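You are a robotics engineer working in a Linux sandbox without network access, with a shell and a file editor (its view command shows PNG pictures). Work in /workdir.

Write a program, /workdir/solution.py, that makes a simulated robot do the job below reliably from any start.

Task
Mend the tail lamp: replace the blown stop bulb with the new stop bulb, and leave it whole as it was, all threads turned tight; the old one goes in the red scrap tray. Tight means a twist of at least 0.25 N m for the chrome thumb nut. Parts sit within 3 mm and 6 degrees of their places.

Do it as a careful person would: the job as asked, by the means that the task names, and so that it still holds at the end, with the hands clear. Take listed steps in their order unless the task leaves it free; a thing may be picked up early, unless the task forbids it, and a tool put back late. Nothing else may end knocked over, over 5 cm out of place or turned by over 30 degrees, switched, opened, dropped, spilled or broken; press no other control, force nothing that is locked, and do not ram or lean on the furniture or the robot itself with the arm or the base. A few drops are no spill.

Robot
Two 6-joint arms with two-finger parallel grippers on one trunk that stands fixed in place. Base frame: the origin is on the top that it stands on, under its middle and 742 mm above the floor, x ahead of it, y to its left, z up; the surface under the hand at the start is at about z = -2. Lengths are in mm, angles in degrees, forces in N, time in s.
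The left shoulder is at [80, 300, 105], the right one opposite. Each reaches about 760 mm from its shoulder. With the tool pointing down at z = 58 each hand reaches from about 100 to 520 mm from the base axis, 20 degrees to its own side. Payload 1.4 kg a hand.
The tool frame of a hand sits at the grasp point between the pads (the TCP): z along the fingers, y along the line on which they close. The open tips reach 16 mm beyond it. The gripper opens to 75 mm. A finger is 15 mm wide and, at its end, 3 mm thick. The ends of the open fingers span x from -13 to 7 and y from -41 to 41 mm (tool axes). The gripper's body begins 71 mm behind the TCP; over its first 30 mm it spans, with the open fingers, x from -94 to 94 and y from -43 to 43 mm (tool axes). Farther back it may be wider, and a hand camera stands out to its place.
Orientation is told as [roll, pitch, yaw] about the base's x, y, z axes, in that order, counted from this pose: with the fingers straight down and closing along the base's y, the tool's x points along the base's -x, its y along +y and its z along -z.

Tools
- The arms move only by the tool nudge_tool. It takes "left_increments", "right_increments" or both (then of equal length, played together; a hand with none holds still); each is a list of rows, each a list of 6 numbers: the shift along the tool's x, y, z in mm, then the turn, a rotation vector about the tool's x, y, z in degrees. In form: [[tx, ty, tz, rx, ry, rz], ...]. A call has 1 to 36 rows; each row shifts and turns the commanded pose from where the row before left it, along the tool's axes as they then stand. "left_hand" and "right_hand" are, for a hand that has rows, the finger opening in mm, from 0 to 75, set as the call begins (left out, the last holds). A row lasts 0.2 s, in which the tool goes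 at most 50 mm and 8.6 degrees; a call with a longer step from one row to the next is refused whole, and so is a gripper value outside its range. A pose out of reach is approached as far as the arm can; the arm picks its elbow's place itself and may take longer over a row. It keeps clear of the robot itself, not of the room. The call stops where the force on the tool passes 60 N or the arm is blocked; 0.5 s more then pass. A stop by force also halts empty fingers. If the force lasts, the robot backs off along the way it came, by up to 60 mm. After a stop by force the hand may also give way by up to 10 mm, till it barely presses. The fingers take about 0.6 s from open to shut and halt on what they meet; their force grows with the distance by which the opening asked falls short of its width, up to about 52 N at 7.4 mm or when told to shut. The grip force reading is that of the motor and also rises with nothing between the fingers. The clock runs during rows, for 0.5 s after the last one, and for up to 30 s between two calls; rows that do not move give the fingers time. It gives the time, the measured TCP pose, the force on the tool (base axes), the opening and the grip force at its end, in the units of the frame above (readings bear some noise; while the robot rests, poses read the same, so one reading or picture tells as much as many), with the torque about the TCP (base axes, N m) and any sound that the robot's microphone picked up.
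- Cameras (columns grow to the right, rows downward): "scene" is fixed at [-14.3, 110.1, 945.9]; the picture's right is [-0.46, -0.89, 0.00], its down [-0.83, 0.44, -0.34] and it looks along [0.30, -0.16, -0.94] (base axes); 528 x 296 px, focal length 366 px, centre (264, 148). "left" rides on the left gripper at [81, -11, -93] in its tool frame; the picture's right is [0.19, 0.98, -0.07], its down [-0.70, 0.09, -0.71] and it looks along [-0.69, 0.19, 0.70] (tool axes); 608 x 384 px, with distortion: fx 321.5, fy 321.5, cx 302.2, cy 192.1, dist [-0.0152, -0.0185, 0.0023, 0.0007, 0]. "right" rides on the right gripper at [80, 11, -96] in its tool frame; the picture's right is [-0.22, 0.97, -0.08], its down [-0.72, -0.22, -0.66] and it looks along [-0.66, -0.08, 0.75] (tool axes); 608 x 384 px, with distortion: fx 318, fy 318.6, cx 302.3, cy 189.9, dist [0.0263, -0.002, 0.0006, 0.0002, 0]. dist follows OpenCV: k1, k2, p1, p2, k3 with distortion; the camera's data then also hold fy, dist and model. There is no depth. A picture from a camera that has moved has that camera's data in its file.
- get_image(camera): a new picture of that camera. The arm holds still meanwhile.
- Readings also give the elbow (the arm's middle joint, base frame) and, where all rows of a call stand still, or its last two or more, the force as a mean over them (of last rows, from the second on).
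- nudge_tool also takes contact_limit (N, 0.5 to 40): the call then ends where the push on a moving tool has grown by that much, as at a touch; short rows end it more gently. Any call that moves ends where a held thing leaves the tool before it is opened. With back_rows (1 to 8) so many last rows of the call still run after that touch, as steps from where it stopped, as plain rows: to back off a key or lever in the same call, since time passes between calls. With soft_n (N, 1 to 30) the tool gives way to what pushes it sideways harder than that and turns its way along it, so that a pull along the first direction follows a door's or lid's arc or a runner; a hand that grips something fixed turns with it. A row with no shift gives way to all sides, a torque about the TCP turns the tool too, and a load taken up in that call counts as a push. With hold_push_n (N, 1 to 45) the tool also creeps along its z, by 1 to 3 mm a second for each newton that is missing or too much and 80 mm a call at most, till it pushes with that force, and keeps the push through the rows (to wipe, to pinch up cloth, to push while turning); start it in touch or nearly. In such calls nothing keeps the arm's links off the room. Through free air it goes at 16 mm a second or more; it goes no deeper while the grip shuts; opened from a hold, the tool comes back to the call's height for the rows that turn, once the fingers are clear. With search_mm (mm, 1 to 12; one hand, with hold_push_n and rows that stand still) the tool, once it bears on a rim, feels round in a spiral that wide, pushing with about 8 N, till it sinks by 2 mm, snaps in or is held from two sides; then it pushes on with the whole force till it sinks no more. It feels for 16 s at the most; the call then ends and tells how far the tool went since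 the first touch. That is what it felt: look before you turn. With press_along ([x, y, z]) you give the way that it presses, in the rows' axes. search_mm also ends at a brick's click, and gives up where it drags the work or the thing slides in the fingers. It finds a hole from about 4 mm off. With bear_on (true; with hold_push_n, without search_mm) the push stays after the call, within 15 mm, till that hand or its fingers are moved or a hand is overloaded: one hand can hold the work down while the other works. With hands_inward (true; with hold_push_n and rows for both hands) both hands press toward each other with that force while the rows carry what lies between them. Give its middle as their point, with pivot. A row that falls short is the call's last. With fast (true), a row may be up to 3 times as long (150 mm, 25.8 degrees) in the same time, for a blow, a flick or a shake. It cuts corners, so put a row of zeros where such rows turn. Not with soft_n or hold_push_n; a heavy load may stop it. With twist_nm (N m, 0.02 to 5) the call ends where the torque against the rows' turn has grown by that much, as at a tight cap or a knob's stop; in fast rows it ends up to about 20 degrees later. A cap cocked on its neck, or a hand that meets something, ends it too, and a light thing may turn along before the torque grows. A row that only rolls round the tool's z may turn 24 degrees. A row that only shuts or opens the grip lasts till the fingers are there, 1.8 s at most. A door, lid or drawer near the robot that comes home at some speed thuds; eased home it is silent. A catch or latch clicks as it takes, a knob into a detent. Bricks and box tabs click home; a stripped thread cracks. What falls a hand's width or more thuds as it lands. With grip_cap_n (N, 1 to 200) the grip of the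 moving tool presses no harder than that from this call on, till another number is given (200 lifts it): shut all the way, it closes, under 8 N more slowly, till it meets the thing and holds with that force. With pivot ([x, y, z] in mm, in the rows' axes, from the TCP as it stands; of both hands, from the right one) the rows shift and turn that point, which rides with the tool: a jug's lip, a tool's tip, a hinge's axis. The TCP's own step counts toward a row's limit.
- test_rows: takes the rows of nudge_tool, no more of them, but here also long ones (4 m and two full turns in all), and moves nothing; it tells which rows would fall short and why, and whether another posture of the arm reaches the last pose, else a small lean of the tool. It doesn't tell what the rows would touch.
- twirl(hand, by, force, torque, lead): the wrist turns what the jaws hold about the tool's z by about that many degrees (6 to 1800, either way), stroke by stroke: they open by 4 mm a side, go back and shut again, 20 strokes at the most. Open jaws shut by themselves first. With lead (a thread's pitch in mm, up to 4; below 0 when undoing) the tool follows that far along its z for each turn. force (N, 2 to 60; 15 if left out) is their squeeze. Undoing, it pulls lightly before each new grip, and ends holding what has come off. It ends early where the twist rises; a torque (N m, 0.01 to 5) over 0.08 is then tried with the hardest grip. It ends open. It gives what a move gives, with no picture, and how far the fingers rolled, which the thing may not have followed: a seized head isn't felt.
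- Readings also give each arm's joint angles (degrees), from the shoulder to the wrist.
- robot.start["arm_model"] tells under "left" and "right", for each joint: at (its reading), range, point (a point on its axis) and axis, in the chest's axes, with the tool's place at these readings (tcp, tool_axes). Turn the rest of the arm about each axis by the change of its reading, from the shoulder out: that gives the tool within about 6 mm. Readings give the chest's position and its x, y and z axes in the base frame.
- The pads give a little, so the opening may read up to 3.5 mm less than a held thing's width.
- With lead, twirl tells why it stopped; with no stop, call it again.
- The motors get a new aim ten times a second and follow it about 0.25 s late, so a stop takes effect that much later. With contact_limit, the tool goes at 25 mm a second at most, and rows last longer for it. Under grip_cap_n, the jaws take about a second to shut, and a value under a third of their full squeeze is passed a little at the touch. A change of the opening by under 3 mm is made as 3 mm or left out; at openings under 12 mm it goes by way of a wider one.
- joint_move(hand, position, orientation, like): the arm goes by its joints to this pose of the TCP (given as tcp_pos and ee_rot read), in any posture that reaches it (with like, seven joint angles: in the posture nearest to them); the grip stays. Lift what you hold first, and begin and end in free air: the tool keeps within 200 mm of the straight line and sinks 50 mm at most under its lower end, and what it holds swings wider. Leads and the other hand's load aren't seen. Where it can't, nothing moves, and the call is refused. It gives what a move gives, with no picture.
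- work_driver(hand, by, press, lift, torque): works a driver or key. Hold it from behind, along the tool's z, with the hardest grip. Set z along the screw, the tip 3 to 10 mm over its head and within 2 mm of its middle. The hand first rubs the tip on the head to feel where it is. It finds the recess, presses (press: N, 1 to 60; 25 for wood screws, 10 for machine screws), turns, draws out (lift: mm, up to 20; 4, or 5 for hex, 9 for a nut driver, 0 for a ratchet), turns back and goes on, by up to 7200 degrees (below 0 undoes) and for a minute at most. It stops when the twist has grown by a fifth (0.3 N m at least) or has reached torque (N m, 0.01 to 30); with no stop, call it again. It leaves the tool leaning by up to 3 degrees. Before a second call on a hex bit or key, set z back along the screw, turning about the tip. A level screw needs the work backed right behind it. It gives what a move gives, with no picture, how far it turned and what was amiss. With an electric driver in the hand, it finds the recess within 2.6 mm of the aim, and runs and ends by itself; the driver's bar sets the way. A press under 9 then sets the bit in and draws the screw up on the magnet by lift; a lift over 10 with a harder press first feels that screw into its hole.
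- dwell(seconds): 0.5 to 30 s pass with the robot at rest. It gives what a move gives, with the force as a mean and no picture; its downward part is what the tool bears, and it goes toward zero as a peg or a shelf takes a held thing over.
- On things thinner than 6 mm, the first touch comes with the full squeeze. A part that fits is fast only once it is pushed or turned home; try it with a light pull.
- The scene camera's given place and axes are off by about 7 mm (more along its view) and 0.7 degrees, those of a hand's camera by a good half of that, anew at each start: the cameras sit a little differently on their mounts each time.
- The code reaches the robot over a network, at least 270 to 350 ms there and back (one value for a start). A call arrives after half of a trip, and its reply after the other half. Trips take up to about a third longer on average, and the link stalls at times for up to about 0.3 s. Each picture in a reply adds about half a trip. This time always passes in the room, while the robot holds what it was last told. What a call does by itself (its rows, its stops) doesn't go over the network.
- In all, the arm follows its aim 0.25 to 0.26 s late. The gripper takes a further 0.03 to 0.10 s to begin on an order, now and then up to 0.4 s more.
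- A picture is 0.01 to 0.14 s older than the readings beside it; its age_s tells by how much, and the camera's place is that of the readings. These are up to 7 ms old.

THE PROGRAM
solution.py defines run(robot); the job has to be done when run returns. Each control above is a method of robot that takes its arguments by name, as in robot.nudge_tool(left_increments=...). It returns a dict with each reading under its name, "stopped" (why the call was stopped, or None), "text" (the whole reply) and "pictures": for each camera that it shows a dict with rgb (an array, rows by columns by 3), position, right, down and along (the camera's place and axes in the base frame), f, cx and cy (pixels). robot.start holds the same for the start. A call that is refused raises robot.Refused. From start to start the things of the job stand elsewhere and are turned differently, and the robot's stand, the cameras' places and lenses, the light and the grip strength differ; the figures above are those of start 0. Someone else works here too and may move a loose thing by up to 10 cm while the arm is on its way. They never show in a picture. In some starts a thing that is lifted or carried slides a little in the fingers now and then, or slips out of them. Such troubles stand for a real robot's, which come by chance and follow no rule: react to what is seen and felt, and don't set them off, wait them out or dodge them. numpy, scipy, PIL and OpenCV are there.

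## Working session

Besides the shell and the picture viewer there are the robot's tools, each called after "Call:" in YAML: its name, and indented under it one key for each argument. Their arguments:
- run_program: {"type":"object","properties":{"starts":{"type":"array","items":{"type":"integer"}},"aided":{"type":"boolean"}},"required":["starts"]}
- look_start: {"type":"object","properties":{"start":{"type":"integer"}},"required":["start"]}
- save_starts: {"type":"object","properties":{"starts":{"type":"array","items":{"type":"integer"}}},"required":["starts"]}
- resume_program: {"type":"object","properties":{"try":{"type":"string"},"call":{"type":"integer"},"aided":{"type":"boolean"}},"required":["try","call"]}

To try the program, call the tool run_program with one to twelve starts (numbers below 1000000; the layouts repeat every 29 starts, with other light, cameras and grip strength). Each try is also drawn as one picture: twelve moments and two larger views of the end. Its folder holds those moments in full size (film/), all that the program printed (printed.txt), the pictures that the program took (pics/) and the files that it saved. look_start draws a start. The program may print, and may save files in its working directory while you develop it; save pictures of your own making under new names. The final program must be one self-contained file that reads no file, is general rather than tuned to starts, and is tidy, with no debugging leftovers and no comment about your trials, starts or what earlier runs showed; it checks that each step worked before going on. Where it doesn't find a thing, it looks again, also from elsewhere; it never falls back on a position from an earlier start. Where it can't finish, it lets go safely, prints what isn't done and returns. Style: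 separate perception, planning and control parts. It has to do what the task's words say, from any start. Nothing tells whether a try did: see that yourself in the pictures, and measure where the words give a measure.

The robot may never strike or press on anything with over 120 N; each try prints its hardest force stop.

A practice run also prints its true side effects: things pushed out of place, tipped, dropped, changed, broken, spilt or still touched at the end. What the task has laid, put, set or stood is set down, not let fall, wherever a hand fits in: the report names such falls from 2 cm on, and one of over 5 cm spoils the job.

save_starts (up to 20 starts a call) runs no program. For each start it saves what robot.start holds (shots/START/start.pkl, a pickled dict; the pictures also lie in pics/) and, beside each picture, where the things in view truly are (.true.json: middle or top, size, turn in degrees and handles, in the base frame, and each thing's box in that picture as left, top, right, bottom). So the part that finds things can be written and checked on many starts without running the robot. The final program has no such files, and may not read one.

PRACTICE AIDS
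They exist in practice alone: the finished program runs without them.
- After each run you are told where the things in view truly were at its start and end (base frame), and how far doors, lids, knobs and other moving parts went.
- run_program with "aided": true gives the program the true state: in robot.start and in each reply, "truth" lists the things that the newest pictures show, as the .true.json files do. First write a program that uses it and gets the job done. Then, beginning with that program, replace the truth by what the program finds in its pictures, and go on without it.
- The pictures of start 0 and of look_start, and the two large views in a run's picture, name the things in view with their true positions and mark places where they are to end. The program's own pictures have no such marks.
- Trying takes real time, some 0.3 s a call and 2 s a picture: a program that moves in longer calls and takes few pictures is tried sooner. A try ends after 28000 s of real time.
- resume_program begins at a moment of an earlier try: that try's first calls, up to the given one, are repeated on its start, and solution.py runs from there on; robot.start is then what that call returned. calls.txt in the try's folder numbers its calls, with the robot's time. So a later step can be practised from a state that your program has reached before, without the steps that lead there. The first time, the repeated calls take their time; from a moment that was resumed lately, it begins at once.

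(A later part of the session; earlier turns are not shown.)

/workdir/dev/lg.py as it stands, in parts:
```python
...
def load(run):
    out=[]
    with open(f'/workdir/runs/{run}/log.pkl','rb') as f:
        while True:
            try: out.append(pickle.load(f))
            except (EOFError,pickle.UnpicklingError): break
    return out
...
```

```bash
cd /workdir && cat src/45_view.py src/70_control.py
```

```text
# ======================================================================
# Perception: finding things
# ======================================================================

def ramp(value, low, high):
    return np.clip((value - low) / (high - low), 0, 1)


class View:
    """A picture with its camera's pose on the bench, and the bulk of the hand before it."""

    def __init__(self, name, picture, camera, hand=Shape()):
        self.name, self.picture, self.camera, self.hand = name, picture, camera, hand
        self.hsv = cv2.cvtColor(cv2.GaussianBlur(picture.rgb, (0, 0), 0.8), cv2.COLOR_RGB2HSV)
        reach = 3 if name == "scene" else 5
        even = cv2.medianBlur(picture.rgb, reach)
        self.tint = -np.diff(np.log(cv2.GaussianBlur(even, (0, 0), reach / 5) + 4), axis=2)

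    def pixels(self, points):
        return self.picture.project(apply(inverse(self.camera), points))

    def shows(self, points):
        return self.picture.shows(apply(inverse(self.camera), points))

    def read(self, image, points):
        """The values of an image where the points show, and zero outside it."""
        pixels = (self.pixels(points) + 0.5).astype(int).clip(0, self.picture.size - 1)
        return image[pixels[..., 1], pixels[..., 0]] * self.shows(points)

    def ground(self, pixels, height=0.0):
        """Where the rays through the pixels come down to that height."""
        rays, eye = self.picture.rays(pixels) @ self.camera[:3, :3].T, self.camera[:3, 3]
        return eye + rays * (height - eye[2]) / np.minimum(rays[:, 2:], -0.02)

    def uncovered(self, things, step=4):
        """An image that is zero where the hand or these things show, and one elsewhere."""
        pixels = np.stack(np.meshgrid(*(np.arange(step / 2 - 0.5, n, step) for n in self.picture.size)), -1)
        hidden = (self.hand.at(self.camera) + things).hides(self.ground(pixels.reshape(-1, 2)), self.camera[:3, 3])
        free = cv2.erode(1 - hidden.reshape(pixels.shape[:2]).astype(np.float32), np.ones((3, 3)))
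        return cv2.resize(free, tuple(self.picture.size))

    def coloured(self, hue, spread, saturation):
        return ((1 - ramp(np.abs(wrap(self.hsv[..., 0] - hue)), spread, spread + 5))
                * ramp(self.hsv[..., 1], saturation - 0.08, saturation + 0.08))

    def fit(self, shape, guess, spread, others=Shape(), tries=4):
        """Fits a shape near a pose on the bench; the result's pose is on the bench too."""
        back = inverse(self.camera)
        spread = np.diag(spread) if np.ndim(spread) == 1 else spread
        fit = Fit(self.picture, shape, back @ guess, spread, self.hand + others.at(back), tries)
        fit.pose = self.camera @ fit.place
        return fit


def find_lamp(view):
    """The pose of the whole lamp, from an amber patch with a red one beside it, or None."""
    bright = view.hsv[..., 2] / np.median(view.hsv[..., 2])
    amber = view.coloured(31, 12, 0.64) * ramp(bright, 0.9, 1.3)
    red = view.coloured(357, 17, 0.56)
    top = lattice(np.linspace(-30, 30, 5), (-16, 0, 16), [Housing.PLATE_TOP + 28])
    spots = lattice(range(60, 520, 5), range(-420, 420, 5), [0])
    shares = view.read(amber, spots[:, None] + np.vstack([ring(r, top[0, 2], corners=8) for r in (8, 18)])).mean(1)
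    spots = spots[np.argsort(-shares)[:250]]
    guesses = []
    for yaw in range(0, 360, 6):
        near, far = (spots[:, None] + apply(turn(Z, yaw), top + x * X) for x in (0, 2 * Housing.SOCKET_X))
        scores = view.read(amber, near).mean(1) * view.read(red, far).mean(1)
        guesses += [(score, flat_pose(*spot, yaw) @ shift(Housing.SOCKET_X, 0, -5))
                    for score, spot in zip(scores, spots) if score > 0.25]
    if not guesses:
        return None
    best = max(score for score, _ in guesses)
    mean = np.mean([guess for score, guess in guesses if score > 0.85 * best], axis=0)
    fit = view.fit(whole_lamp(1.0), flat_pose(*mean[:3, 3], heading(mean[:3, 0])), [6, 6, 15, 1, 1, 4])
    if fit.match < 0.3:
        return None
    middle = view.ground(view.pixels(apply(fit.pose, 60 * Z)), 55)[0]
    return flat_pose(middle[0], middle[1], -5, heading(fit.pose[:3, 0]))


class BenchColour:
    """The tint of the bare bench in one camera."""

    def __init__(self, views, things):
        points = lattice(range(80, 360, 8), range(-480, 480, 8), [0])
        tints = np.vstack([np.stack([view.read(view.tint[..., k], points) for k in (0, 1)], 1)
                           [view.read(view.uncovered(things), points) > 0.99] for view in views])
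        self.mean, self.weight = np.median(tints, axis=0), np.eye(2) / 0.04 ** 2
        for _ in range(4):
            usual = tints[self._oddness(tints) < 2.6]
            self.mean = usual.mean(0)
            values, axes = np.linalg.eigh(np.cov(usual.T))
            self.weight = axes / (values + np.square([0.005, 0.025])) @ axes.T

    def _oddness(self, tints):
        return np.sqrt(((tints - self.mean) @ self.weight * (tints - self.mean)).sum(-1))

    def bare(self, view):
        """An image that is one where the bare bench shows."""
        return 1 - ramp(self._oddness(view.tint), 2.7, 4.3)


class Search:
    """Looks for one part on the bench in one view, by its colour and its figure against the bench."""

    def __init__(self, view, part, ground, others):
        """ground is the image of what it may lie on, others the bulk of the other things."""
        self.view, self.part, self.others = view, part, others
        self.valid = view.uncovered(others)
        colour = view.coloured(*part.HUE) if part.HUE else 1 - view.coloured(355, 12, 0.55)
        self.like, self.ground = self.valid * colour * (1 - ground), self.valid * ground

    def scores(self, place, offsets=np.zeros((1, 3))):
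        """From 0 to 1: how well it would match at that pose, moved by each of the offsets."""
        inside, around = (offsets[:, None] + apply(place, points) for points in (self.part.inside, self.part.around))
        like, seen = (self.view.read(image, inside).mean(1) for image in (self.like, self.valid))
        ground, rim = (self.view.read(image, around).mean(1) for image in (self.ground, self.valid))
        return (like / (seen + 0.02) * (ground + 0.02) / (rim + 0.04)) ** 2 * ramp(seen, 0.15, 0.35)

    def candidates(self, middle, radius, height=0.0):
        """Rough poses within radius of a point, the best first, each with its score."""
        part, rest = self.part, raised(self.part.lying(), height)
        spots = np.mgrid[-radius:radius:3.0, -radius:radius:3.0, 0:1].reshape(3, -1).T
        spots = spots[np.linalg.norm(spots, axis=1) < radius] + [middle[0], middle[1], 0]
        spots = spots[self.view.read(self.like, spots + apply(rest, part.inside[0]) * Z) > 0.6]
        if np.ptp(part.box[:, 0]) < 30:
            spots = spots[self.view.read(self.valid - self.ground, spots[:, None] + ring(30, 10)).mean(1) < 0.5]
        spots = spots[np.random.default_rng(0).permutation(len(spots))[:900]]
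        rests = [turn(Z, yaw) @ rest for yaw in range(0, 360, part.YAW_STEP)]
        offsets = np.array([spots - apply(place, part.inside[0]) * (X + Y) for place in rests])
        scores = np.array([self.scores(place, some) for place, some in zip(rests, offsets)])
        found = []
        while len(found) < 3 and scores.max(initial=0) > 0.3:
            best = np.unravel_index(scores.argmax(), scores.shape)
            near = np.linalg.norm(offsets - offsets[best], axis=2) < 40
            yaws = wrap((np.arange(len(rests)) - best[0]) * part.YAW_STEP)[:, None] + 0 * scores
            top = near & (np.abs(yaws) < 35) & (scores > 0.93 * scores[best])
            found.append((flat_pose(*offsets[top].mean(0), yaws[top].mean()) @ rests[best[0]], scores[best]))
            scores[near] = 0
        return found

    def confirm(self, guess):
        """Its exact pose near a guess, or None if it isn't there."""
        if len(self.part.shape.edges):
            level = inverse(pose(guess[:3, :3]))
            fit = self.view.fit(self.part.shape, guess, spread_about(level, [3, 3, 1.2, 0.1, 0.1, 4]), self.others)
            if fit.match < 0.3:
                return None
            guess = fit.pose
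        return guess if self.scores(guess)[0] > 0.45 else None

    def find(self, middle, radius, height=0.0):
        poses = (self.confirm(guess) for guess, _ in self.candidates(middle, radius, height))
        return next((place for place in poses if place is not None), None)


class Clutter:
    """How high unknown things stand on the bench, carved out by the rays that reach the bare bench."""

    CELL, CORNER, CELLS = 10.0, np.array([0.0, -720, 0]), (70, 145, 32)
    UNSEEN_HEIGHT, LEAFLET_SLOPE = 60.0, 1.4

    def __init__(self, views, colours, known):
        """known is the bulk of the things that are kept track of one by one."""
        self.points = self.CORNER + self.CELL * np.moveaxis(np.indices(self.CELLS), 0, -1)
        free, blocked = np.zeros((2, *self.CELLS))
        for view in views:
            bare = cv2.blur(colours[view.name].bare(view), (3, 3))
            verdicts = view.read(view.uncovered(known) * (2 * bare - 1), self.points)
            free, blocked = free + (verdicts > 0.7), blocked + (verdicts < -0.5) * (0.5 if view.name == "scene" else 1)
        solid = (np.cumsum(free, axis=2) == 0) & (blocked > 0)
        self.heights = (solid * (self.points[..., 2] + self.CELL)).max(2)
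        self.bare = free[..., 0] > 0
        self.heights[~self.bare & (blocked[..., 0] < 2)] = self.UNSEEN_HEIGHT
        self.leaflet = self._lean_leaflet()
        floor = self.points[:, :, 0].reshape(-1, 3)
        covered = known.hides(floor + Z, 1e5 * Z).reshape(self.CELLS[:2])
        beside = ndimage.binary_dilation(covered, iterations=6) & (blocked[..., 0] < 2)
        self.heights[beside | ndimage.binary_dilation(covered, iterations=1)] = 0
        self.field = self.CELL * (ndimage.distance_transform_edt(self.points[..., 2] >= self.heights[..., None]) - 0.5)
        self.elbow_room = self.CELL * ndimage.distance_transform_edt(self.bare)

    def _lean_leaflet(self):
        """Takes the longest straight foot of anything tall for that of the leaflet, which leans away.

        Lowers the heights behind it to its slope, and returns its bulk.
        """
        floor = self.points[:, :, 0]
        foot = floor[ndimage.binary_dilation(self.bare) & ~self.bare & (np.linalg.norm(floor, axis=2) < 620)
                     & ndimage.binary_dilation(self.heights > 200, iterations=2)]
        lines = [(np.abs((foot - point) @ turn(Z, yaw)[:3, 0]) < 7, yaw)
                 for yaw in range(-70, 71, 2) for point in foot[::3] if point @ turn(Z, yaw)[:3, 0] > 200]
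        on_line, yaw = max(lines, key=lambda line: line[0].sum(), default=(np.zeros(0), 0))
        if on_line.sum() < 15:
            return Shape()
        frame = flat_pose(*foot[on_line].mean(0), yaw)
        left, right = np.percentile(apply(inverse(frame), foot[on_line])[:, 1], [2, 98])
        behind, along, _ = np.moveaxis(apply(inverse(frame), floor), -1, 0)
        covered = (along > left - 60) & (along < right + 60) & (behind > -5)
        self.heights[covered] = np.minimum(self.heights, self.LEAFLET_SLOPE * behind + 10)[covered]
        return Shape.solid(lattice([0, 200], [left, right], [0]), lattice([200], [left, right], [280])).at(frame).blank()

    def _look_up(self, table, points):
        where = np.moveaxis((points - self.CORNER) / self.CELL, -1, 0)[:table.ndim]
        return ndimage.map_coordinates(table, where, order=1, mode="nearest")

    def distance(self, points):
        return self._look_up(self.field, points)

    def room(self, points):
        """How far the bench was seen bare all round the points."""
        return self._look_up(self.elbow_room, points)


# ======================================================================
# Control: the arms
# ======================================================================

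class Trouble(Exception):
    """A step did not work."""


class Link:
    """The calls to the robot, and its latest readings."""

    def __init__(self, robot):
        self.robot, self.readings = robot, dict(robot.start)

    def call(self, name, **arguments):
        try:
            reply = getattr(self.robot, name)(**arguments)
        except self.robot.Refused as refusal:
            raise Trouble(f"{name} was refused: {refusal}") from None
        self.readings.update(reply)
        return reply

    def picture(self, camera):
        return Picture(self.call("get_image", camera=camera)["pictures"][camera])


class Arm:
    """Moves one hand to true poses, through its calibrated linkage."""

    STILL = [0.0] * 6
    DEAD_BAND = np.array([0.2, 0.5, 0.42, 0.3, 0.3, 0.42])

    def __init__(self, link, side):
        self.link, self.side = link, side
        self.nominal = self.linkage = Linkage(side)
        self.play = np.zeros(6)
        self.aim, self.band = self.joints, self.DEAD_BAND
        self.load = None

    def reading(self, name):
        return np.array(self.link.readings[f"{self.side}_{name}"], float)

    @property
    def read_pose(self):
        axes = Rotation.from_euler("xyz", self.reading("ee_rot"), degrees=True).as_matrix()
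        return pose(axes, self.reading("tcp_pos")) @ FINGERS_DOWN

    @property
    def joints(self):
        return self.nominal.joints_for(self.read_pose)

    @property
    def pose(self):
        return self.linkage.tool_pose(self.joints) @ from_step(self.play)

    @property
    def opening(self):
        return float(self.reading("gripper_width"))

    def joints_for(self, tool):
        return self.linkage.joints_for(tool @ inverse(from_step(self.play)))

    def nudge(self, rows, opening=None, bearing=False, **options):
        """Plays rows. bearing tells that the hand may be held back by what it touches."""
        options[f"{self.side}_increments"] = [[round(float(v), 4) for v in row] for row in rows]
        if opening is not None:
            options[f"{self.side}_hand"] = float(np.clip(opening, 0, 75))
        reply = self.link.call("nudge_tool", **options)
        if reply["stopped"] or not bearing:
            self.aim = self.joints + np.clip(self.aim - self.joints, -self.band, self.band)
        return reply

    def follow(self, path, stride=30.0, rest=0, **options):
        """Runs through the joint readings in path, at most stride mm a row."""
        rows = []
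        for goal in path:
            for count in itertools.count(1):
                poses = [self.nominal.tool_pose(q) for q in np.linspace(self.aim, goal, count + 1)]
                steps = np.array([step_between(a, b) for a, b in zip(poses, poses[1:])])
                if (np.linalg.norm(steps.reshape(-1, 2, 3), axis=2) <= [stride, min(8.0, stride)]).all():
                    break
            rows += list(steps)
            self.aim = goal
        rows += [self.STILL] * rest
        for first in range(0, len(rows), 36):
            self.aim = path[-1]
            reply = self.nudge(rows[first:first + 36], **options)
            if reply["stopped"]:
                break
        return reply

    def trace(self, poses, stride=10.0, **options):
        """Leads the tool through poses, each joint ahead by what its friction holds back."""
        path, last, lead = [], self.joints, np.clip(self.aim - self.joints, -self.band, self.band)
        for tool in poses:
            q = self.joints_for(tool)
            lead = np.clip(lead + 3 * (q - last), -0.85 * self.band, 0.85 * self.band)
            path.append(q + lead)
            last = q
        return self.follow(path, stride, **options)

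    def line(self, goal, stride=10.0, **options):
        """Moves the tool straight to a pose."""
        start = self.pose
        step = step_between(start, goal)
        count = 1 + int(max(np.linalg.norm(step[:3]) / min(12, 3 * stride), np.linalg.norm(step[3:]) / 7))
        return self.trace([start @ from_step(step * k / count) for k in range(1, count + 1)], stride, **options)

    def settle(self, goal, within=0.5, turn_within=0.5, tries=10):
        """Works the joints through their friction until the tool rests at the pose."""
        target = self.joints_for(goal)
        for _ in range(tries):
            miss = step_between(self.pose, goal)
            if np.linalg.norm(miss[:3]) < within and np.linalg.norm(miss[3:]) < turn_within:
                break
            error, lead = target - self.joints, self.aim - self.joints
            way = np.sign(error) * (np.abs(error) > [0.03, 0.05, 0.05, 0.07, 0.08, 0.15])
            wanted = target + way * np.maximum(way * lead, 0.6 * self.band)
            turned = way * lead < 0
            self.follow([np.where(way, wanted, self.aim)], 2.5, rest=1)
            short = way * (target - self.joints)
            self.band = np.clip(self.band + 0.4 * turned * (short - 0.5 * way * error),
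                                0.35 * self.DEAD_BAND, 1.8 * self.DEAD_BAND)

    def set_fingers(self, opening, **options):
        return self.nudge([self.STILL], opening, **options)

    def grip(self, force):
        self.nudge([self.STILL] * 4, 0.0, bearing=True, grip_cap_n=float(force))
        return self.opening
```

```bash
cd /workdir && cat dev/rec.py dev/x.py dev/e8.py dev/sv.py dev/p3.py dev/v.py dev/lg.py mk.sh; ls; ls runs | head -50
```

```text
import pickle as _pk, time as _time
_STD=('tcp_pos','ee_rot','_force','mean force','_torque','gripper_width','joint angles','elbow','chest','time_s','joints allow','taken')
def say(*a):
    with open('trace.txt','a') as f, np.printoptions(precision=2,suppress=True,linewidth=200): print(*a,file=f)
def dump(name,kw,d):
    with open('log.pkl','ab') as f: _pk.dump((name,kw,d),f)
def note(**kw): dump('note',kw,{'pictures':{}})
class Rec:
    def __init__(s,robot):
        s._r=robot; s.start=robot.start; s.Refused=robot.Refused; s._add('start',{},robot.start); s.n=0; s.truth=robot.start.get('truth')
    def _add(s,name,kw,rep):
        d={k:v for k,v in rep.items() if k!='pictures'}
        d['pictures']={c:{**{k:v for k,v in p.items() if k!='rgb'},'png':cv2.imencode('.png',np.ascontiguousarray(p['rgb'][...,::-1]))[1].tobytes()} for c,p in rep.get('pictures',{}).items()}
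        dump(name,kw,d)
    def __getattr__(s,name):
        if name.startswith('_'): raise AttributeError(name)
        def call(**kw):
            rep=getattr(s._r,name)(**kw); s.n+=1; rep['n']=s.n; s._add(name,kw,rep); s.truth=rep.get('truth') or s.truth
            side=kw.get('hand') or ('left' if 'left_increments' in kw else 'right')
            ex=' / '.join(l for l in rep['text'].split('\n') if not any(k in l.split(':')[0] for k in _STD))
            a=' '.join(f"{k}={len(v) if 'incre' in k else np.round(v,2) if not isinstance(v,(str,bool)) else v}" for k,v in kw.items()).replace('_increments','')
            if 'time_s' in rep: say(f"  #{s.n} {name[:5]} {a} t={rep['time_s']}",*[np.array(rep[side+'_'+k]) for k in ('tcp_pos','ee_rot','force')],'w',rep[side+'_gripper_width'],rep[side+'_finger_force'],('>> '+ex) if ex else '')
            else: say(f"  #{s.n} {name[:5]} {a}",ex)
            return rep
        return call
    def things(s):
        T={}
        for t in s.truth or []: T.setdefault(t['name'],[]).append(t)
        return T
class Ex:
    def __init__(s,robot,state=None):
        s.rec=Rec(robot); s.link=Link(s.rec); s.arms={k:Arm(s.link,k) for k in SIDES}; s.D=D=Design()
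        s.fitted={'nut1':D.nut.at(shift(115,0,62.4)),'nut-1':D.nut.at(shift(-115,0,62.4)),'sur':D.surround.at(shift(0,0,52.7)),'lens':D.lens.at(shift(39.65,0,49.7))}
        if state:
            d=_pk.load(open(state,'rb')); s.cal=Calibration.__new__(Calibration); s.cal.__dict__=d['cal']; s.cal.linkages=s.cal._unpack(s.cal.state)[0]
            L=[]
            for x in s.cal.sightings: o=Sighting.__new__(Sighting); o.__dict__=x; L.append(o)
            s.cal.sightings=L; s.fitted={k:s.fitted[k] for k in d['fitted']}; s.mounts=s.cal.mounts; s.mem=d['mem']
            for k,a in s.arms.items(): a.linkage=s.cal.linkages[k]
            return
        s.mounts={}; s.mem={}
        for k,a in s.arms.items():
            pic=Picture(robot.start['pictures'][k]); cam=inverse(a.read_pose)@pic.stated
            S=np.eye(6); S[:3,3:]=np.radians(cross_matrix(cam[:3,3])); S[:3,:3]=cam[:3,:3]
            s.mounts[k]=inverse(Fit(pic,finger_outline(a.opening),inverse(cam),S@np.diag([2.4,2.4,5,.25,.25,.25])).place)
        t=s.rec.things()['chrome lamp surround'][0]
        s.cal=Calibration(s.mounts,flat_pose(*t['centre'][:2],-5,t['yaw']),1.0); say('truth',t)
        for k,b in s.arms.items(): b.linkage=s.cal.linkages[k]
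    def save(s,name):
        c=dict(s.cal.__dict__); c['sightings']=[x.__dict__ for x in c['sightings']]; c.pop('linkages')
        _pk.dump(dict(cal=c,fitted=list(s.fitted),mem=s.mem),open(name+'.pkl','wb')); say('SAVED',name,'call',s.rec.n)
    def look(s,a,tag=''):
        pic=s.link.picture(a.side); sh=sum(s.fitted.values(),s.D.body).sized(s.cal.size); g,sp=s.cal.expect(a.side,a.joints)
        f=Fit(pic,sh,g,sp,hand_bulk(a.opening).at(inverse(s.mounts[a.side])))
        if f.match>0.4 and f.count>60:
            a.play=s.cal.add(a.side,a.joints,f)
            for k,b in s.arms.items(): b.linkage=s.cal.linkages[k]
        else: a.play=np.zeros(6)
        say('look',tag,s.rec.n,a.side,round(f.match,2),f.count,'play',a.play,'stand',s.cal.stand[:3,3],round(s.cal.size*260,1))
        note(tag=tag,stand=s.cal.stand,after=s.rec.n,tool=a.pose,lamp=s.cal.lamp,size=s.cal.size,M=s.mounts[a.side],fitted=list(s.fitted))
        return pic
    def at(s,x,y,z,yaw=0,dz=0): k=s.cal.size; return s.cal.lamp@flat_pose(x*k,y*k,z*k+dz,yaw)@FINGERS_DOWN
    def radial(s,a,T,off=0): return flat_pose(*T[:3,3],heading(T[:3,3]-a.linkage.foot[:3,3])+off)@FINGERS_DOWN
    def go(s,a,T,**kw):
        a.play=np.zeros(6); q=a.joints_for(T)
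        if a.linkage.leeway(q)<0.5: say('LIMIT',q); q=np.clip(q,Linkage.LOW+1,Linkage.HIGH-1)
        a.follow([q],rest=1,**kw)
    def park(s,a): a.follow([np.array([-15,-20,113,80,90,0.])])
    def tell(s,*names):
        for n,L in s.rec.things().items():
            if any(k in n for k in names):
                for t in L: say('   T',n,t.get('centre'),t['yaw'],t.get('tilt'),t.get('foot_top_z'))
    def exact(s,a,T):
        a.line(T,rest=1); s.look(a); a.settle(T); say('settled',step_between(a.pose,T))
up=lambda T,h: shift(0,0,h)@T

def unscrew(e,a,end):
    G=e.radial(a,e.at(115*end,0,61.7,dz=20)); C=G[:3,3].copy(); mid=heading(-G[:3,0])
    at=lambda y,dz=0: flat_pose(C[0],C[1],C[2]+dz,mid+y)@FINGERS_DOWN
    arc=lambda p,q: [at(y) for y in np.linspace(p,q,26)[1:]]
    e.go(a,at(-90,40),opening=38); e.exact(a,at(-90,18)); a.line(at(-90))
    for i in range(20):
        a.settle(at(-90),1.2,1,4); w=a.grip(30); g=step_between(at(-90),a.pose)
        C[2]+=0.5; a.trace(arc(-90,90),30,bearing=True,rest=1); z=a.pose[2,3]; q=a.aim; h=step_between(at(90),a.pose)
        a.line(up(a.pose,8),4,rest=1,bearing=True); say('PULL',i,w,round(a.pose[2,3]-z,1),g[:3],h[:3])
        if a.pose[2,3]-z>4: e.tell('nut'); a.line(up(a.pose,20)); del e.fitted[f'nut{end}']; return True
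        a.follow([q],4,bearing=True); a.set_fingers(38); a.trace(arc(90,-90),30)
def put(e,a,P,opening,tag):
    e.go(a,up(P,100)); e.look(a,'held '+tag); a.line(up(P,8)); a.settle(up(P,8),1.5); e.look(a,'held '+tag); a.line(up(P,-12),2,contact_limit=4); say('touch',a.pose[2,3]-P[2,3])
    a.set_fingers(opening); a.line(up(P,50)); e.look(a,'lying '+tag); a.line(up(P,100),30); e.look(a,'lying '+tag)
def around(e,a,x,tag,views=((-70,70,130),(0,80,135),(70,70,130),(0,10,120),(60,0,115),(-60,0,115))):
    for off,back,z in views: e.go(a,e.radial(a,e.at(x,0,z),off)@shift(back)); e.look(a,tag)
def run(robot):
    e=Ex(robot,'/workdir/runs/008_start0/nutsoff.pkl'); a=e.arms['right']
    G=e.radial(a,e.at(115,0,61.7,dz=20),90); e.look(a); e.tell('nut')
    for dx in (0,1.2,2.4):
        T=G@shift(dx); a.line(up(T,14)); a.settle(up(T,14)); a.line(up(T,-1),1.5,bearing=True,rest=2); say('OFFSET',dx,step_between(G,a.pose)); e.look(a,'on'); e.tell('nut')
        a.line(up(T,14),4)
    T=G@shift(0,3); a.settle(up(T,11))
    a.nudge([a.STILL]*5,hold_push_n=6,search_mm=5); say('SEARCH',step_between(G,a.pose)); e.look(a,'on'); e.tell('nut')
    C=G[:3,3].copy(); C[2]=a.pose[2,3]; mid=heading(-G[:3,0])-90
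    at=lambda y,dz=0: flat_pose(C[0],C[1],C[2]+dz,mid+y)@FINGERS_DOWN
    arc=lambda p,q,dz=0: [at(y,dz) for y in np.linspace(p,q,26)[1:]]
    for i in range(18):
        r=a.trace(arc(90,-90,-5 if i<2 else 0),30,bearing=True,rest=1,twist_nm=0.2); say('TURNED',i,step_between(at(-90),a.pose),a.reading('torque')); C[2]-=0.5
        if r['stopped']: break
        if i<3:
            z=a.pose[2,3]; P=a.pose; a.line(up(P,7),4,rest=1,bearing=True); say('PULL',a.pose[2,3]-z); a.line(P,4,bearing=True); e.look(a); e.tell('nut')
        a.set_fingers(38); a.trace(arc(-90,90),30); a.settle(at(90),1.2,1,4); a.grip(30)
    e.look(a); e.tell('nut'); e.save('snug'); a.grip(52)
    for i in range(8):
        a.nudge([[0,0,0,0,0,1.0]]+[a.STILL]*3,bearing=True); say('TORQUE',a.reading('torque'),a.joints)
from sf import *
import glob
for f in sorted(glob.glob('/workdir/src/4*')): exec(open(f).read())
RUNS=[59,60,61,64,68,74,75,80,85,86]
def survey(s):
    run=f'012_start{s}'; d=pickle.load(open(f'/workdir/runs/{run}/end.pkl','rb')); cal=Calibration.__new__(Calibration); cal.__dict__=d['cal']; cal.linkages=cal._unpack(cal.state)[0]
    V=[]; T={}; sh=whole_lamp(cal.size)
    for o in shots(run):
        c=o['cam']; p=Picture(o['pic'])
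        for t in o['truth'] or []: T[t['name']]=t
        if c=='scene': v=View(c,p,cal.stand@p.stated)
        else:
            q=Linkage(c).joints_for(tool_of(o['rd'],c)); v=View(c,p,cal.linkages[c].tool_pose(q)@cal.mounts[c],hand_bulk(o['rd'][c+'_gripper_width']).at(inverse(cal.mounts[c])))
        if c=='scene':
            f=v.fit(sh,cal.lamp,[15,15,.01,.01,.01,1]); v.camera=cal.lamp@inverse(f.place)
        v.name=c; V.append(v)
    t=T['chrome lamp surround']; G=cal.lamp@inverse(flat_pose(*t['centre'][:2],T['red scrap tray']['foot_top_z'][0],t['yaw']))
    return cal,V,T,G
from sv import *
import time,sys
ims=[]
for s in RUNS:
    cal,V,T,G=survey(s); V=[v for i,v in enumerate(V) if i not in (1,2,4,5,6,11,12,13)]; k=cal.size; t0=time.time()
    P=lamp_parts(cal.lamp,k); H=Housing(k)
    known=sum([Shape.solid(lattice(*b.T)).blank().at(cal.lamp) for b in H.boxes]+[p.bulk().at(p.pose) for p in P.values()],Shape())
    col={c:BenchColour([v for v in V if v.name==c],known) for c in ('scene','left','right')}; print(s,end=' ')
    for part,n in ((Tray('t',1.0),'red scrap tray'),(Bulb('b',k),'new stop bulb')):
        C=[(p,sc) for v in V for p,sc in Search(v,part,col[v.name].bare(v),known).candidates((200,0),620)]
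        tr=apply(G,T[n]['centre']); print(n[-4:],[(int(np.linalg.norm(p[:2,3]-tr[:2])),round(float(sc),2)) for p,sc in C],end=' ')
        if C: best=max(C,key=lambda c:c[1]+sum(sc for p,sc in C if distance(p,c[0])<25))[0]; known=known+part.bulk(4).at(best)
    t1=time.time(); M=Clutter(V,col,known); print(round(t1-t0),round(time.time()-t1))
    im=cv2.applyColorMap((M.heights/320*255).astype(np.uint8),cv2.COLORMAP_JET); im[M.heights==0]=128; im[M.bare]=255
    im=cv2.resize(im,None,fx=2.7,fy=2.7,interpolation=cv2.INTER_NEAREST)
    for n,t in T.items():
        if 'centre' in t: c=(apply(G,t['centre'])-M.CORNER+5)*.27; cv2.circle(im,(int(c[1]),int(c[0])),2,(0,0,0),-1)
    ims.append(im[::-1,::-1])
grid(ims,3)
from lg import *
import sys
# v.py run cols scale tag:i[:crop] ...
L=load(sys.argv[1]); cols=int(sys.argv[2]); sc=float(sys.argv[3]); ims={}
for i,(n,kw,d) in enumerate(L):
    if n=='note' and kw.get('tag'):
        p=list(L[i-1][2]['pictures'].values())[0]; ims.setdefault(kw['tag'],[]).append(p['png'])
sel=[]
for s in sys.argv[4:]:
    t=s.split(':'); im=cv2.imdecode(np.frombuffer(ims[t[0]][int(t[1])],np.uint8),1)
    if len(t)>2: c=list(map(int,t[2].split(','))); im=im[c[1]:c[3],c[0]:c[2]]
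    sel.append(cv2.resize(im,None,fx=sc,fy=sc,interpolation=cv2.INTER_CUBIC if sc>1 else cv2.INTER_AREA))
while len(sel)%cols: sel.append(sel[0]*0)
cv2.imwrite('/workdir/dev/m.png',np.vstack([np.hstack(sel[i:i+cols]) for i in range(0,len(sel),cols)]))
import pickle,numpy as np,cv2
np.set_printoptions(precision=2,suppress=True,linewidth=170)
def load(run):
    out=[]
    with open(f'/workdir/runs/{run}/log.pkl','rb') as f:
        while True:
            try: out.append(pickle.load(f))
            except (EOFError,pickle.UnpicklingError): break
    return out
def shots(run):
    last={};note={};out=[]
    for name,kw,d in load(run):
        if name=='note': note=kw; continue
        last={**last,**d}
        for c,p in d['pictures'].items():
            p=dict(p); p['bgr']=cv2.imdecode(np.frombuffer(p.pop('png'),np.uint8),1); p['rgb']=p['bgr'][...,::-1]
            out.append(dict(cam=c,pic=p,rd=last,note=note,truth=d.get('truth')))
    return out
cd /workdir; cat src/10* src/20* src/30* src/4* src/70* dev/rec.py dev/x.py dev/$1.py > solution.py
dev
mk.sh
old
pics
runs
shots
solution.py
src
start0
003_start0
004_start0
005_start0
005_start4
005_start9
006_start0
007_start0
008_start0
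009_start0
010_start0
011_start0
012_start59
012_start60
012_start61
012_start64
012_start68
012_start74
012_start75
012_start80
012_start85
012_start86
```

```bash
cd /workdir && cat dev/sf.py dev/e6.py dev/e7.py dev/e9.py dev/e10.py dev/mont.py; ls runs/012_start59; cat runs/012_start59/printed.txt | head -40; cat shots/0/pics/*scene.true.json | head -80
```

```text
# offline shape fitting helpers
from lg import *
import os
exec(open('/workdir/dev/base.py').read()); exec(open('/workdir/dev/kin.py').read())
exec(open('/workdir/src/10_geometry.py').read()); exec(open('/workdir/src/20_shape.py').read())
def tool_of(rd,c): return pose(rpy2R(rd[c+'_ee_rot']),rd[c+'_tcp_pos'])
def draw(pic,items,sc=2,crop=None,gamma=0.8):
    im=cv2.resize((255*(pic.rgb[...,::-1]/255)**gamma).astype(np.uint8),None,fx=sc,fy=sc,interpolation=cv2.INTER_CUBIC); allp=[]
    for shape,place,screen in items:
        t=Trace(pic,shape,place,screen)
        if len(t.pixels)==0: continue
        o,c=pic.edges_across(t.pixels,t.normals,1.5); allp.append(t.pixels)
        for p,oo,cc in zip(t.pixels,o,c): cv2.circle(im,tuple(int(v) for v in ((p+0.5)*sc-0.5)*16),18,(0,255,0) if cc>0.3 and abs(oo)<0.8 else (255,0,255),-1,cv2.LINE_AA,4)
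    if crop is not None and allp:
        c=(np.vstack(allp).min(0)+np.vstack(allp).max(0))/2*sc
        im=cv2.getRectSubPix(im,crop,(float(int(c[0]))+.5,float(int(c[1]))+.5))
    return im
def grid(ims,cols,out='/workdir/dev/m.png'):
    ims=list(ims)
    while len(ims)%cols: ims.append(np.zeros_like(ims[0]))
    cv2.imwrite(out,np.vstack([np.hstack(ims[i:i+cols]) for i in range(0,len(ims),cols)]))
def nearest_on(ends,pts):
    d=ends[:,1]-ends[:,0]; t=(((pts[:,None]-ends[:,0])*d).sum(2)/(d*d).sum(1)).clip(0,1); q=ends[:,0]+t[...,None]*d
    i=((q-pts[:,None])**2).sum(2).argmin(1); return q[np.arange(len(pts)),i]
def shape_fit(obs,make,par,sig,iters=4,reach=2.0):
    """obs: dicts pic,guess,spread,u,screen,key; make(par,key)->Shape"""
    names=list(sig); p0=dict(par); par=dict(par)
    for it in range(iters):
        cache={}; Hh=np.diag([1/sig[n]**2 for n in names]); g=np.array([(p0[n]-par[n])/sig[n]**2 for n in names]); res=[]; back=[]; G={}
        for o in obs:
            k=o.get('key')
            if k not in cache: cache[k]=[make(par,k)]+[make({**par,n:par[n]+0.01},k) for n in names]
            sh=cache[k]; pic=o['pic']; pl=o['guess']@from_step(o['spread']@o['u']); t=Trace(pic,sh[0],pl,o['screen'])
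            if len(t.pixels)<8: continue
            off,cl=pic.edges_across(t.pixels,t.normals,reach); w=cl**2/(1+(off/(0.4*reach))**2)/0.64; eye=inverse(pl)[:3,3]
            A=np.einsum('ni,nij->nj',t.normals,t.motion)@o['spread']
            B=np.array([((pic.project(apply(pl,nearest_on(s.contour(eye),t.points)))-t.pixels)*t.normals).sum(1)*100 for s in sh[1:]]).T
            w=w*(np.abs(B).max(1)<12)
            G.setdefault(o.get('group',id(o)),[]).append((o,A,B,w,off)); res.append((cl*np.exp(-(off/1.2)**2)).mean()); o['match']=res[-1]
        for L in G.values():
            os_=[l[0] for l in L]; A,B,w,off=[np.concatenate([l[i] for l in L]) for i in (1,2,3,4)]
            AA=np.linalg.inv(A.T@(A*w[:,None])+np.eye(A.shape[1])); AB=A.T@(B*w[:,None]); ga=A.T@(w*off)-os_[0]['u']
            Hh+=B.T@(B*w[:,None])-AB.T@AA@AB; g+=B.T@(w*off)-AB.T@AA@ga; back+=[(o,AA,AB,ga) for o in os_]
        d=np.linalg.solve(Hh,g)
        for n,x in zip(names,d): par[n]+=x
        for o,AA,AB,ga in back: o['u']=o['u']+AA@(ga-AB@d); o['place']=o['guess']@from_step(o['spread']@o['u'])
        print('it',it,'match',np.mean(res).round(3),'step',np.abs(d).max().round(2),flush=True)
    sd=np.sqrt(np.diag(np.linalg.inv(Hh)))
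    print({n:round(float(v),2) for n,v in par.items()}); print('sd>0.15',{n:round(float(s),2) for n,s in zip(names,sd) if s>0.15})
    return par
def mkobs(pic,shape,guess,spread,screen=Shape(),key=None,**kw):
    f=Fit(pic,shape,guess,spread,screen,**kw); pic._nearness=None
    return dict(pic=pic,guess=guess,spread=spread,u=np.linalg.lstsq(spread,step_between(guess,f.place),rcond=None)[0],screen=screen,key=key,match=f.match,count=f.count,place=f.place,info=f.information)
exec(open('/workdir/src/30_parts.py').read())
def mount_of(rd,c,pic):
    g=inverse(pic.stated)@tool_of(rd,c); cam=inverse(g); S=np.eye(6); S[:3,3:]=cross_matrix(cam[:3,3])*np.pi/180; S[:3,:3]=cam[:3,:3]
    return inverse(Fit(pic,finger_outline(rd[c+'_gripper_width']),g,S@np.diag([2.4,2.4,5,.25,.25,.25])).place)
def prep(run,mrun=None):
    S=[s for s in shots(run) if s['cam']!='scene']; M={}
    for s in ([s for s in shots(mrun) if s['cam']!='scene'] if mrun else S)[:2]: M[s['cam']]=mount_of(s['rd'],s['cam'],Picture(s['pic']))
    for s in S:
        c=s['cam']; s['M']=M[c]; s['tool']=tool_of(s['rd'],c); s['screen']=hand_bulk(s['rd'][c+'_gripper_width']).at(inverse(M[c]))
        s['T']={}
        for t in s['truth'] or []: s['T'].setdefault(t['name'],[]).append(t)
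    return S
def lamp_truth(start):
    T={}
    for t in json.load(open(f'/workdir/shots/{start}/pics/000_scene.true.json'))['things']: T.setdefault(t['name'],[]).append(t)
    s=T['chrome lamp surround'][0]; n=[np.array(t['centre']) for t in T['chrome thumb nut']]
    return flat_pose(*s['centre'][:2],T['red scrap tray'][0]['foot_top_z'][0],heading(n[1]-n[0]) if len(n)>1 else s['yaw']),s['size'][0]/260
def scan(obs,make,par,names,rng=6,step=0.75):
    par=dict(par)
    for n in names:
        vs=par[n]+np.arange(-rng,rng+.01,step); sc=[]
        for v in vs:
            cache={}; a=b=0
            try:
              for o in obs:
                k=o.get('key')
                if k not in cache: cache[k]=make({**par,n:v},k)
                t=Trace(o['pic'],cache[k],o['place'],o['screen'])
                if len(t.pixels)<3: continue
                off,cl=o['pic'].edges_across(t.pixels,t.normals,2); a+=(cl*np.exp(-(off/1.2)**2)).sum(); b+=len(off)
            except Exception as e: pass
            sc.append(a/(b+1))
        par[n]=float(vs[np.argmax(sc)]); print(n,round(par[n],1),round(max(sc),3),end='; ',flush=True)
    print(); return par
def tagged(run,*tags):
    L=load(run); rd={}; out=[]
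    for i,(n,kw,d) in enumerate(L):
        if n!='note': rd={**rd,**d}
        elif 'tool' in kw and (not tags or kw.get('tag') in tags):
            c,p=list(L[i-1][2]['pictures'].items())[0]; p=dict(p); p['rgb']=cv2.imdecode(np.frombuffer(p.pop('png'),np.uint8),1)[...,::-1]
            w=rd[c+'_gripper_width']
            out.append(dict(kw,pic=Picture(p),cam=c,opening=w,view=inverse(kw['tool']@kw['M']),screen=hand_bulk(w).at(inverse(kw['M'])),truth=L[i-1][2].get('truth')))
    return out
def run(robot):
    e=Ex(robot); R,L=e.arms['right'],e.arms['left']
    e.park(R); e.park(L)
    for a,end,spot in ((L,-1,(190,110)),(R,1,(300,-330))):
        for x,off,back in ((0,0,110),(60*end,-60,70),(40*end,60,70),(115*end,80,30),(115*end,0,40),(115*end,-80,30)):
            T=e.radial(a,e.at(x,0,130),off)@shift(back); e.go(a,T); e.look(a)
        unscrew(e,a,end); e.look(a,'held nut'); a.line(up(a.pose,25))
        put(e,a,e.radial(a,shift(*spot,20)),42,'nut'); e.tell('nut'); e.park(a)
    e.save('nutsoff')
    a=R; around(e,a,60,'nonuts',((-60,60,130),(0,60,130),(60,60,130)))
    G=e.at(0,0,52.7,180,dz=15.5); e.go(a,up(G,55),opening=75); e.exact(a,up(G,22)); e.exact(a,G); say('GRIP',a.grip(40)); e.look(a,'gripped sur')
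    del e.fitted['sur']; a.line(up(G,15),3,rest=1); e.look(a,'held sur'); e.tell('surround','lens'); a.line(up(G,50),5,rest=1); e.look(a,'held sur'); e.tell('surround','lens')
    P=e.at(0,-110,0,180,dz=15.5); put(e,a,P,75,'sur'); e.tell('surround'); e.save('suroff')
    around(e,a,40,'nosur')
    G=e.at(39.65,0,78,180); e.go(a,up(G,45),opening=64); e.exact(a,up(G,28)); e.exact(a,G); say('GRIP',a.grip(20)); 
    del e.fitted['lens']; a.line(up(G,15),3,rest=1); e.look(a,'held lens'); e.tell('lens'); a.line(up(G,55),5,rest=1); e.look(a,'held lens'); e.tell('lens','bulb')
    put(e,a,e.radial(a,shift(385,-255,27.5)),64,'lens'); e.tell('lens'); e.save('lensoff')
    around(e,a,40,'bulb'); say(e.rec.truth)
def run(robot):
    e=Ex(robot,'/workdir/runs/008_start0/lensoff.pkl'); a=e.arms['right']
    G=e.at(39.65,0,66,180,dz=6); e.go(a,up(G,50),opening=40); e.exact(a,up(G,25)); e.exact(a,G); say('GRIP',a.grip(20)); e.look(a,'gripped'); e.tell('blown')
    a.nudge([[0,0,0,0,0,-5]]*4+[a.STILL]*2,bearing=True); e.look(a); e.tell('blown'); say(a.reading('torque'))
    a.nudge([[0,0,0,0,0,5]]*4+[a.STILL]*2,bearing=True); e.look(a); e.tell('blown'); say(a.reading('torque'))
    for i in range(10):
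        a.nudge([[0,0,-2,0,0,0]]*2+[a.STILL]*2,bearing=True); say('rel',step_between(G,a.pose))
        if a.pose[2,3]-G[2,3]>22: break
    e.look(a,'held'); e.tell('blown'); a.aim=a.joints
    a.line(up(G,30)); e.look(a,'held'); e.tell('blown'); e.save('pulled')
    around(e,a,40,'empty')
def run(robot):
    e=Ex(robot,'/workdir/runs/010_start0/snug.pkl'); a=e.arms['right']
    for i in range(24):
        r=a.nudge([[0,0,0,0,0,1.0]]*3+[a.STILL]*2,bearing=True); say('TORQUE',a.reading('torque')[2],a.joints[5].round(1))
        if i%6==5: e.look(a); e.tell('nut')
    say(r['text'])
def run(robot):
    e=Ex(robot); R,L=e.arms['right'],e.arms['left']
    for a in (R,L): a.follow([np.array([0,-20,110,87,90,0.])],opening=0)
    pic=e.link.picture('scene'); note(scene=find_lamp(View(pic,pic.stated),sum(e.fitted.values(),e.D.body)))
    for a,end in ((L,-1),(R,1)):
        for x,off,back,z in ((0,0,120,140),(60*end,-60,70,130),(60*end,60,70,130)):
            T=e.radial(a,e.at(x,0,z),off)@shift(back); e.go(a,T); e.look(a,'cal')
        for j in (80,45,10,-30):
            a.follow([np.array([j,-15,106,87,90,0.])],rest=1); e.look(a,'survey'); note(q=a.joints)
        a.follow([np.array([0,-20,110,87,90,0.])])
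    e.save('end')
import sys,cv2,numpy as np,os
out=sys.argv[1]; cols=int(sys.argv[2]); sc=float(sys.argv[3]); fs=sys.argv[4:]
ims=[]
for f in fs:
    crop=None
    if ':' in f: f,c=f.split(':'); crop=list(map(int,c.split(',')))
    im=cv2.imread(f)
    if crop: im=im[crop[1]:crop[3],crop[0]:crop[2]]
    im=cv2.resize(im,None,fx=sc,fy=sc,interpolation=cv2.INTER_CUBIC if sc>1 else cv2.INTER_AREA)
    cv2.putText(im,os.path.basename(f)[:-4],(3,14),0,0.45,(0,255,255),1); ims.append(im)
h=max(i.shape[0] for i in ims); w=max(i.shape[1] for i in ims)
ims=[cv2.copyMakeBorder(i,0,h-i.shape[0],0,w-i.shape[1],0) for i in ims]
while len(ims)%cols: ims.append(np.zeros_like(ims[0]))
cv2.imwrite(out,np.vstack([np.hstack(ims[i:i+cols]) for i in range(0,len(ims),cols)]))
calls.txt
end.pkl
film
film.png
log.pkl
pics
printed.txt
solution.py
trace.txt
{"time_s": 0.0, "things": [{"name": "amber tail lens", "centre": [274.0, -56.0, 64.0], "size": [75.0, 50.0, 37.0], "yaw": -83.0, "tilt": 0, "foot_top_z": [46.0, 82.0], "box": [251, 126, 283, 156]}, {"name": "red tail lens", "centre": [283.0, -133.0, 64.0], "size": [75.0, 50.0, 37.0], "yaw": -83.0, "tilt": 0, "foot_top_z": [46.0, 82.0], "box": [276, 110, 307, 141]}, {"name": "chrome lamp surround", "centre": [279.0, -95.0, 53.0], "size": [252.0, 56.0, 9.0], "yaw": -83.0, "tilt": 0, "foot_top_z": [49.0, 58.0], "box": [236, 103, 322, 167]}, {"name": "new stop bulb", "centre": [393.0, -65.0, 8.0], "size": [23.0, 23.0, 43.0], "yaw": 97.0, "tilt": 81, "foot_top_z": [-9.0, 25.0], "box": [242, 107, 257, 117]}, {"name": "chrome thumb nut", "centre": [266.0, 16.0, 65.0], "size": [24.0, 24.0, 14.0], "yaw": -83.0, "tilt": 0, "foot_top_z": [58.0, 72.0], "box": [239, 151, 248, 161]}, {"name": "chrome thumb nut", "centre": [292.0, -205.0, 67.0], "size": [24.0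, 24.0, 14.0], "yaw": -56.0, "tilt": 0, "foot_top_z": [59.0, 74.0], "box": [310, 105, 319, 115]}, {"name": "red scrap tray inside", "top": [293.0, 202.0, 2.0], "size": [105.0, 80.0], "yaw": -66.0}, {"name": "spares block", "centre": [375.0, -409.0, 9.0], "size": [58.0, 58.0, 23.0], "yaw": -71.0, "tilt": 0, "foot_top_z": [-2.0, 21.0], "box": [343, 52, 371, 80]}, {"name": "red scrap tray", "centre": [293.0, 202.0, 11.0], "size": [113.0, 88.0, 26.0], "yaw": -66.0, "tilt": 0, "foot_top_z": [-2.0, 24.0], "box": [147, 159, 204, 215]}, {"name": "bearing grease tub", "centre": [500.0, 569.0, 42.0], "size": [94.0, 94.0, 88.0], "yaw": -101.0, "tilt": 0, "foot_top_z": [-2.0, 85.0], "box": [0, 157, 33, 201]}, {"name": "tail lamp leaflet", "centre": [550.0, -3.0, 141.0], "size": [452.0, 207.0, 286.0], "yaw": -86.0, "tilt": 0, "foot_top_z": [-2.0, 283.0], "box": [80, 0, 290, 145]}, {"name": "primer aerosol", "centre": [636.0, -671.0, 104.0], "size": [69.0, 69.0, 212.0], "yaw": -141.0, "tilt": 0, "foot_top_z": [-2.0, 210.0]}]}
```

View /workdir/start0/pics/000_scene.png

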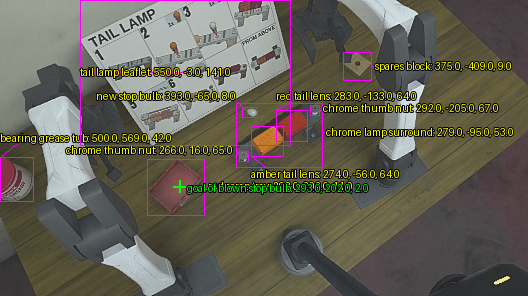

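```bash
cd /workdir && python3 - <<'E'
import json,numpy as np
for s in range(29):
    T={}
    import glob
    for f in glob.glob(f'shots/{s}/pics/*.true.json'):
        for t in json.load(open(f))['things']: T[t['name']]=t
    g=lambda n:(tuple(int(v) for v in T[n]['centre'][:2])+(int(T[n]['yaw']),)) if n in T else None
    print(s,'lamp',g('chrome lamp surround'),'bulb',g('new stop bulb'),'tray',g('red scrap tray'),T['red scrap tray']['size'],'blk',g('spares block'),'leaf',g('tail lamp leaflet'))
E
cd dev && python3 v.py 008_start0 2 1 "held nut:0" "held sur:1" "held lens:1" "bulb:1"
```

```text
0 lamp (279, -95, -83) bulb (393, -65, 97) tray (293, 202, -66) [113.0, 88.0, 26.0] blk (375, -409, -71) leaf (550, -3, -86)
1 lamp (202, 120, -97) bulb (138, 142, 124) tray (247, 306, 127) [113.0, 88.0, 28.0] blk (151, -220, -98) leaf (466, 80, -88)
2 lamp (247, 180, -91) bulb (328, 166, 164) tray (293, 488, -104) [102.0, 88.0, 25.0] blk (253, -92, -127) leaf (512, 213, -96)
3 lamp (196, 191, -77) bulb (363, -104, 80) tray (148, 510, -63) [118.0, 92.0, 25.0] blk (263, -55, -40) leaf (492, 232, -72)
4 lamp (245, -33, -86) bulb (362, 7, 34) tray (251, 179, -109) [109.0, 86.0, 25.0] blk None leaf (497, -83, -90)
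5 lamp (291, 126, -88) bulb (230, -60, -155) tray (324, 414, -82) [111.0, 97.0, 25.0] blk (340, -181, -37) leaf (508, 119, -104)
6 lamp (186, 169, -99) bulb (264, -37, 63) tray (243, 350, 165) [108.0, 91.0, 25.0] blk (157, -88, -134) leaf (442, 236, -85)
7 lamp (293, -6, -89) bulb (333, -201, -56) tray (259, 182, -104) [114.0, 86.0, 25.0] blk (340, -329, 68) leaf (543, -59, -107)
8 lamp (288, 122, -105) bulb (380, -53, 75) tray (393, 305, 160) [116.0, 93.0, 26.0] blk (255, -187, -80) leaf (608, 116, -107)
9 lamp (284, 1, -91) bulb (170, 34, -149) tray (336, 306, -71) [111.0, 94.0, 25.0] blk (298, -353, -45) leaf (551, -127, -82)
10 lamp (286, -81, -104) bulb (339, -67, -149) tray (407, 213, -109) [109.0, 84.0, 25.0] blk None leaf (572, -127, -98)
11 lamp (250, 129, -91) bulb (332, -107, 40) tray (303, 416, -109) [113.0, 84.0, 24.0] blk (255, -204, 41) leaf (479, 152, -84)
12 lamp (279, -87, -80) bulb (365, -224, 9) tray (242, 202, -93) [117.0, 86.0, 24.0] blk (359, -376, -78) leaf (536, -32, -76)
13 lamp (298, -4, -93) bulb (128, -55, -90) tray (285, 205, -153) [108.0, 85.0, 26.0] blk (332, -263, -114) leaf (499, -11, -87)
14 lamp (282, -32, -89) bulb (412, -179, -82) tray (304, 145, -157) [110.0, 83.0, 28.0] blk (283, -366, -32) leaf (600, -163, -89)
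15 lamp (240, 61, -91) bulb (148, -183, -69) tray (305, 253, 60) [103.0, 90.0, 27.0] blk (294, -234, -69) leaf (494, 112, -95)
16 lamp (278, -6, -83) bulb (207, -312, -133) tray (246, 179, -72) [111.0, 96.0, 26.0] blk (378, -305, -116) leaf (480, -14, -86)
17 lamp (215, -4, -93) bulb (289, -117, -121) tray (217, 188, 82) [115.0, 95.0, 25.0] blk (199, -315, 126) leaf (430, -9, -92)
18 lamp (259, 60, -95) bulb (323, -189, -20) tray (285, 251, 138) [115.0, 95.0, 26.0] blk (239, -246, -80) leaf (522, -57, -105)
19 lamp (279, -69, -105) bulb (263, -262, -80) tray (363, 107, -100) [119.0, 85.0, 25.0] blk (228, -400, -145) leaf (556, -181, -109)
20 lamp (281, 145, -97) bulb None tray (281, 343, 42) [102.0, 94.0, 26.0] blk None leaf (538, 221, -78)
21 lamp (323, 86, -98) bulb (174, -156, -7) tray (278, 275, -9) [114.0, 88.0, 25.0] blk (292, -228, -56) leaf (578, 8, -85)
22 lamp (278, -126, -55) bulb (259, -417, 161) tray (109, 138, -64) [113.0, 85.0, 25.0] blk (470, -321, -27) leaf (512, -6, -45)
23 lamp (287, -16, -83) bulb (235, -361, -100) tray (175, 143, -99) [109.0, 86.0, 27.0] blk (371, -347, -71) leaf (525, 50, -102)
24 lamp (270, -25, -97) bulb (369, -36, 145) tray (355, 147, 86) [104.0, 96.0, 27.0] blk (221, -362, -128) leaf (543, -29, -101)
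25 lamp (304, 77, -94) bulb (423, 68, 131) tray (403, 248, 67) [103.0, 91.0, 25.0] blk (291, -191, -60) leaf (610, 63, -94)
26 lamp (261, -61, -97) bulb (302, -264, -2) tray (316, 232, -111) [115.0, 94.0, 28.0] blk (174, -387, -44) leaf (502, -188, -107)
27 lamp (204, 149, -80) bulb (250, -12, 100) tray (188, 465, -84) [114.0, 95.0, 27.0] blk (298, -106, -28) leaf (444, 105, -77)
28 lamp (266, 72, -134) bulb (87, 2, 172) tray (501, 284, -144) [119.0, 84.0, 24.0] blk (98, -141, 83) leaf (412, -113, -116)
```

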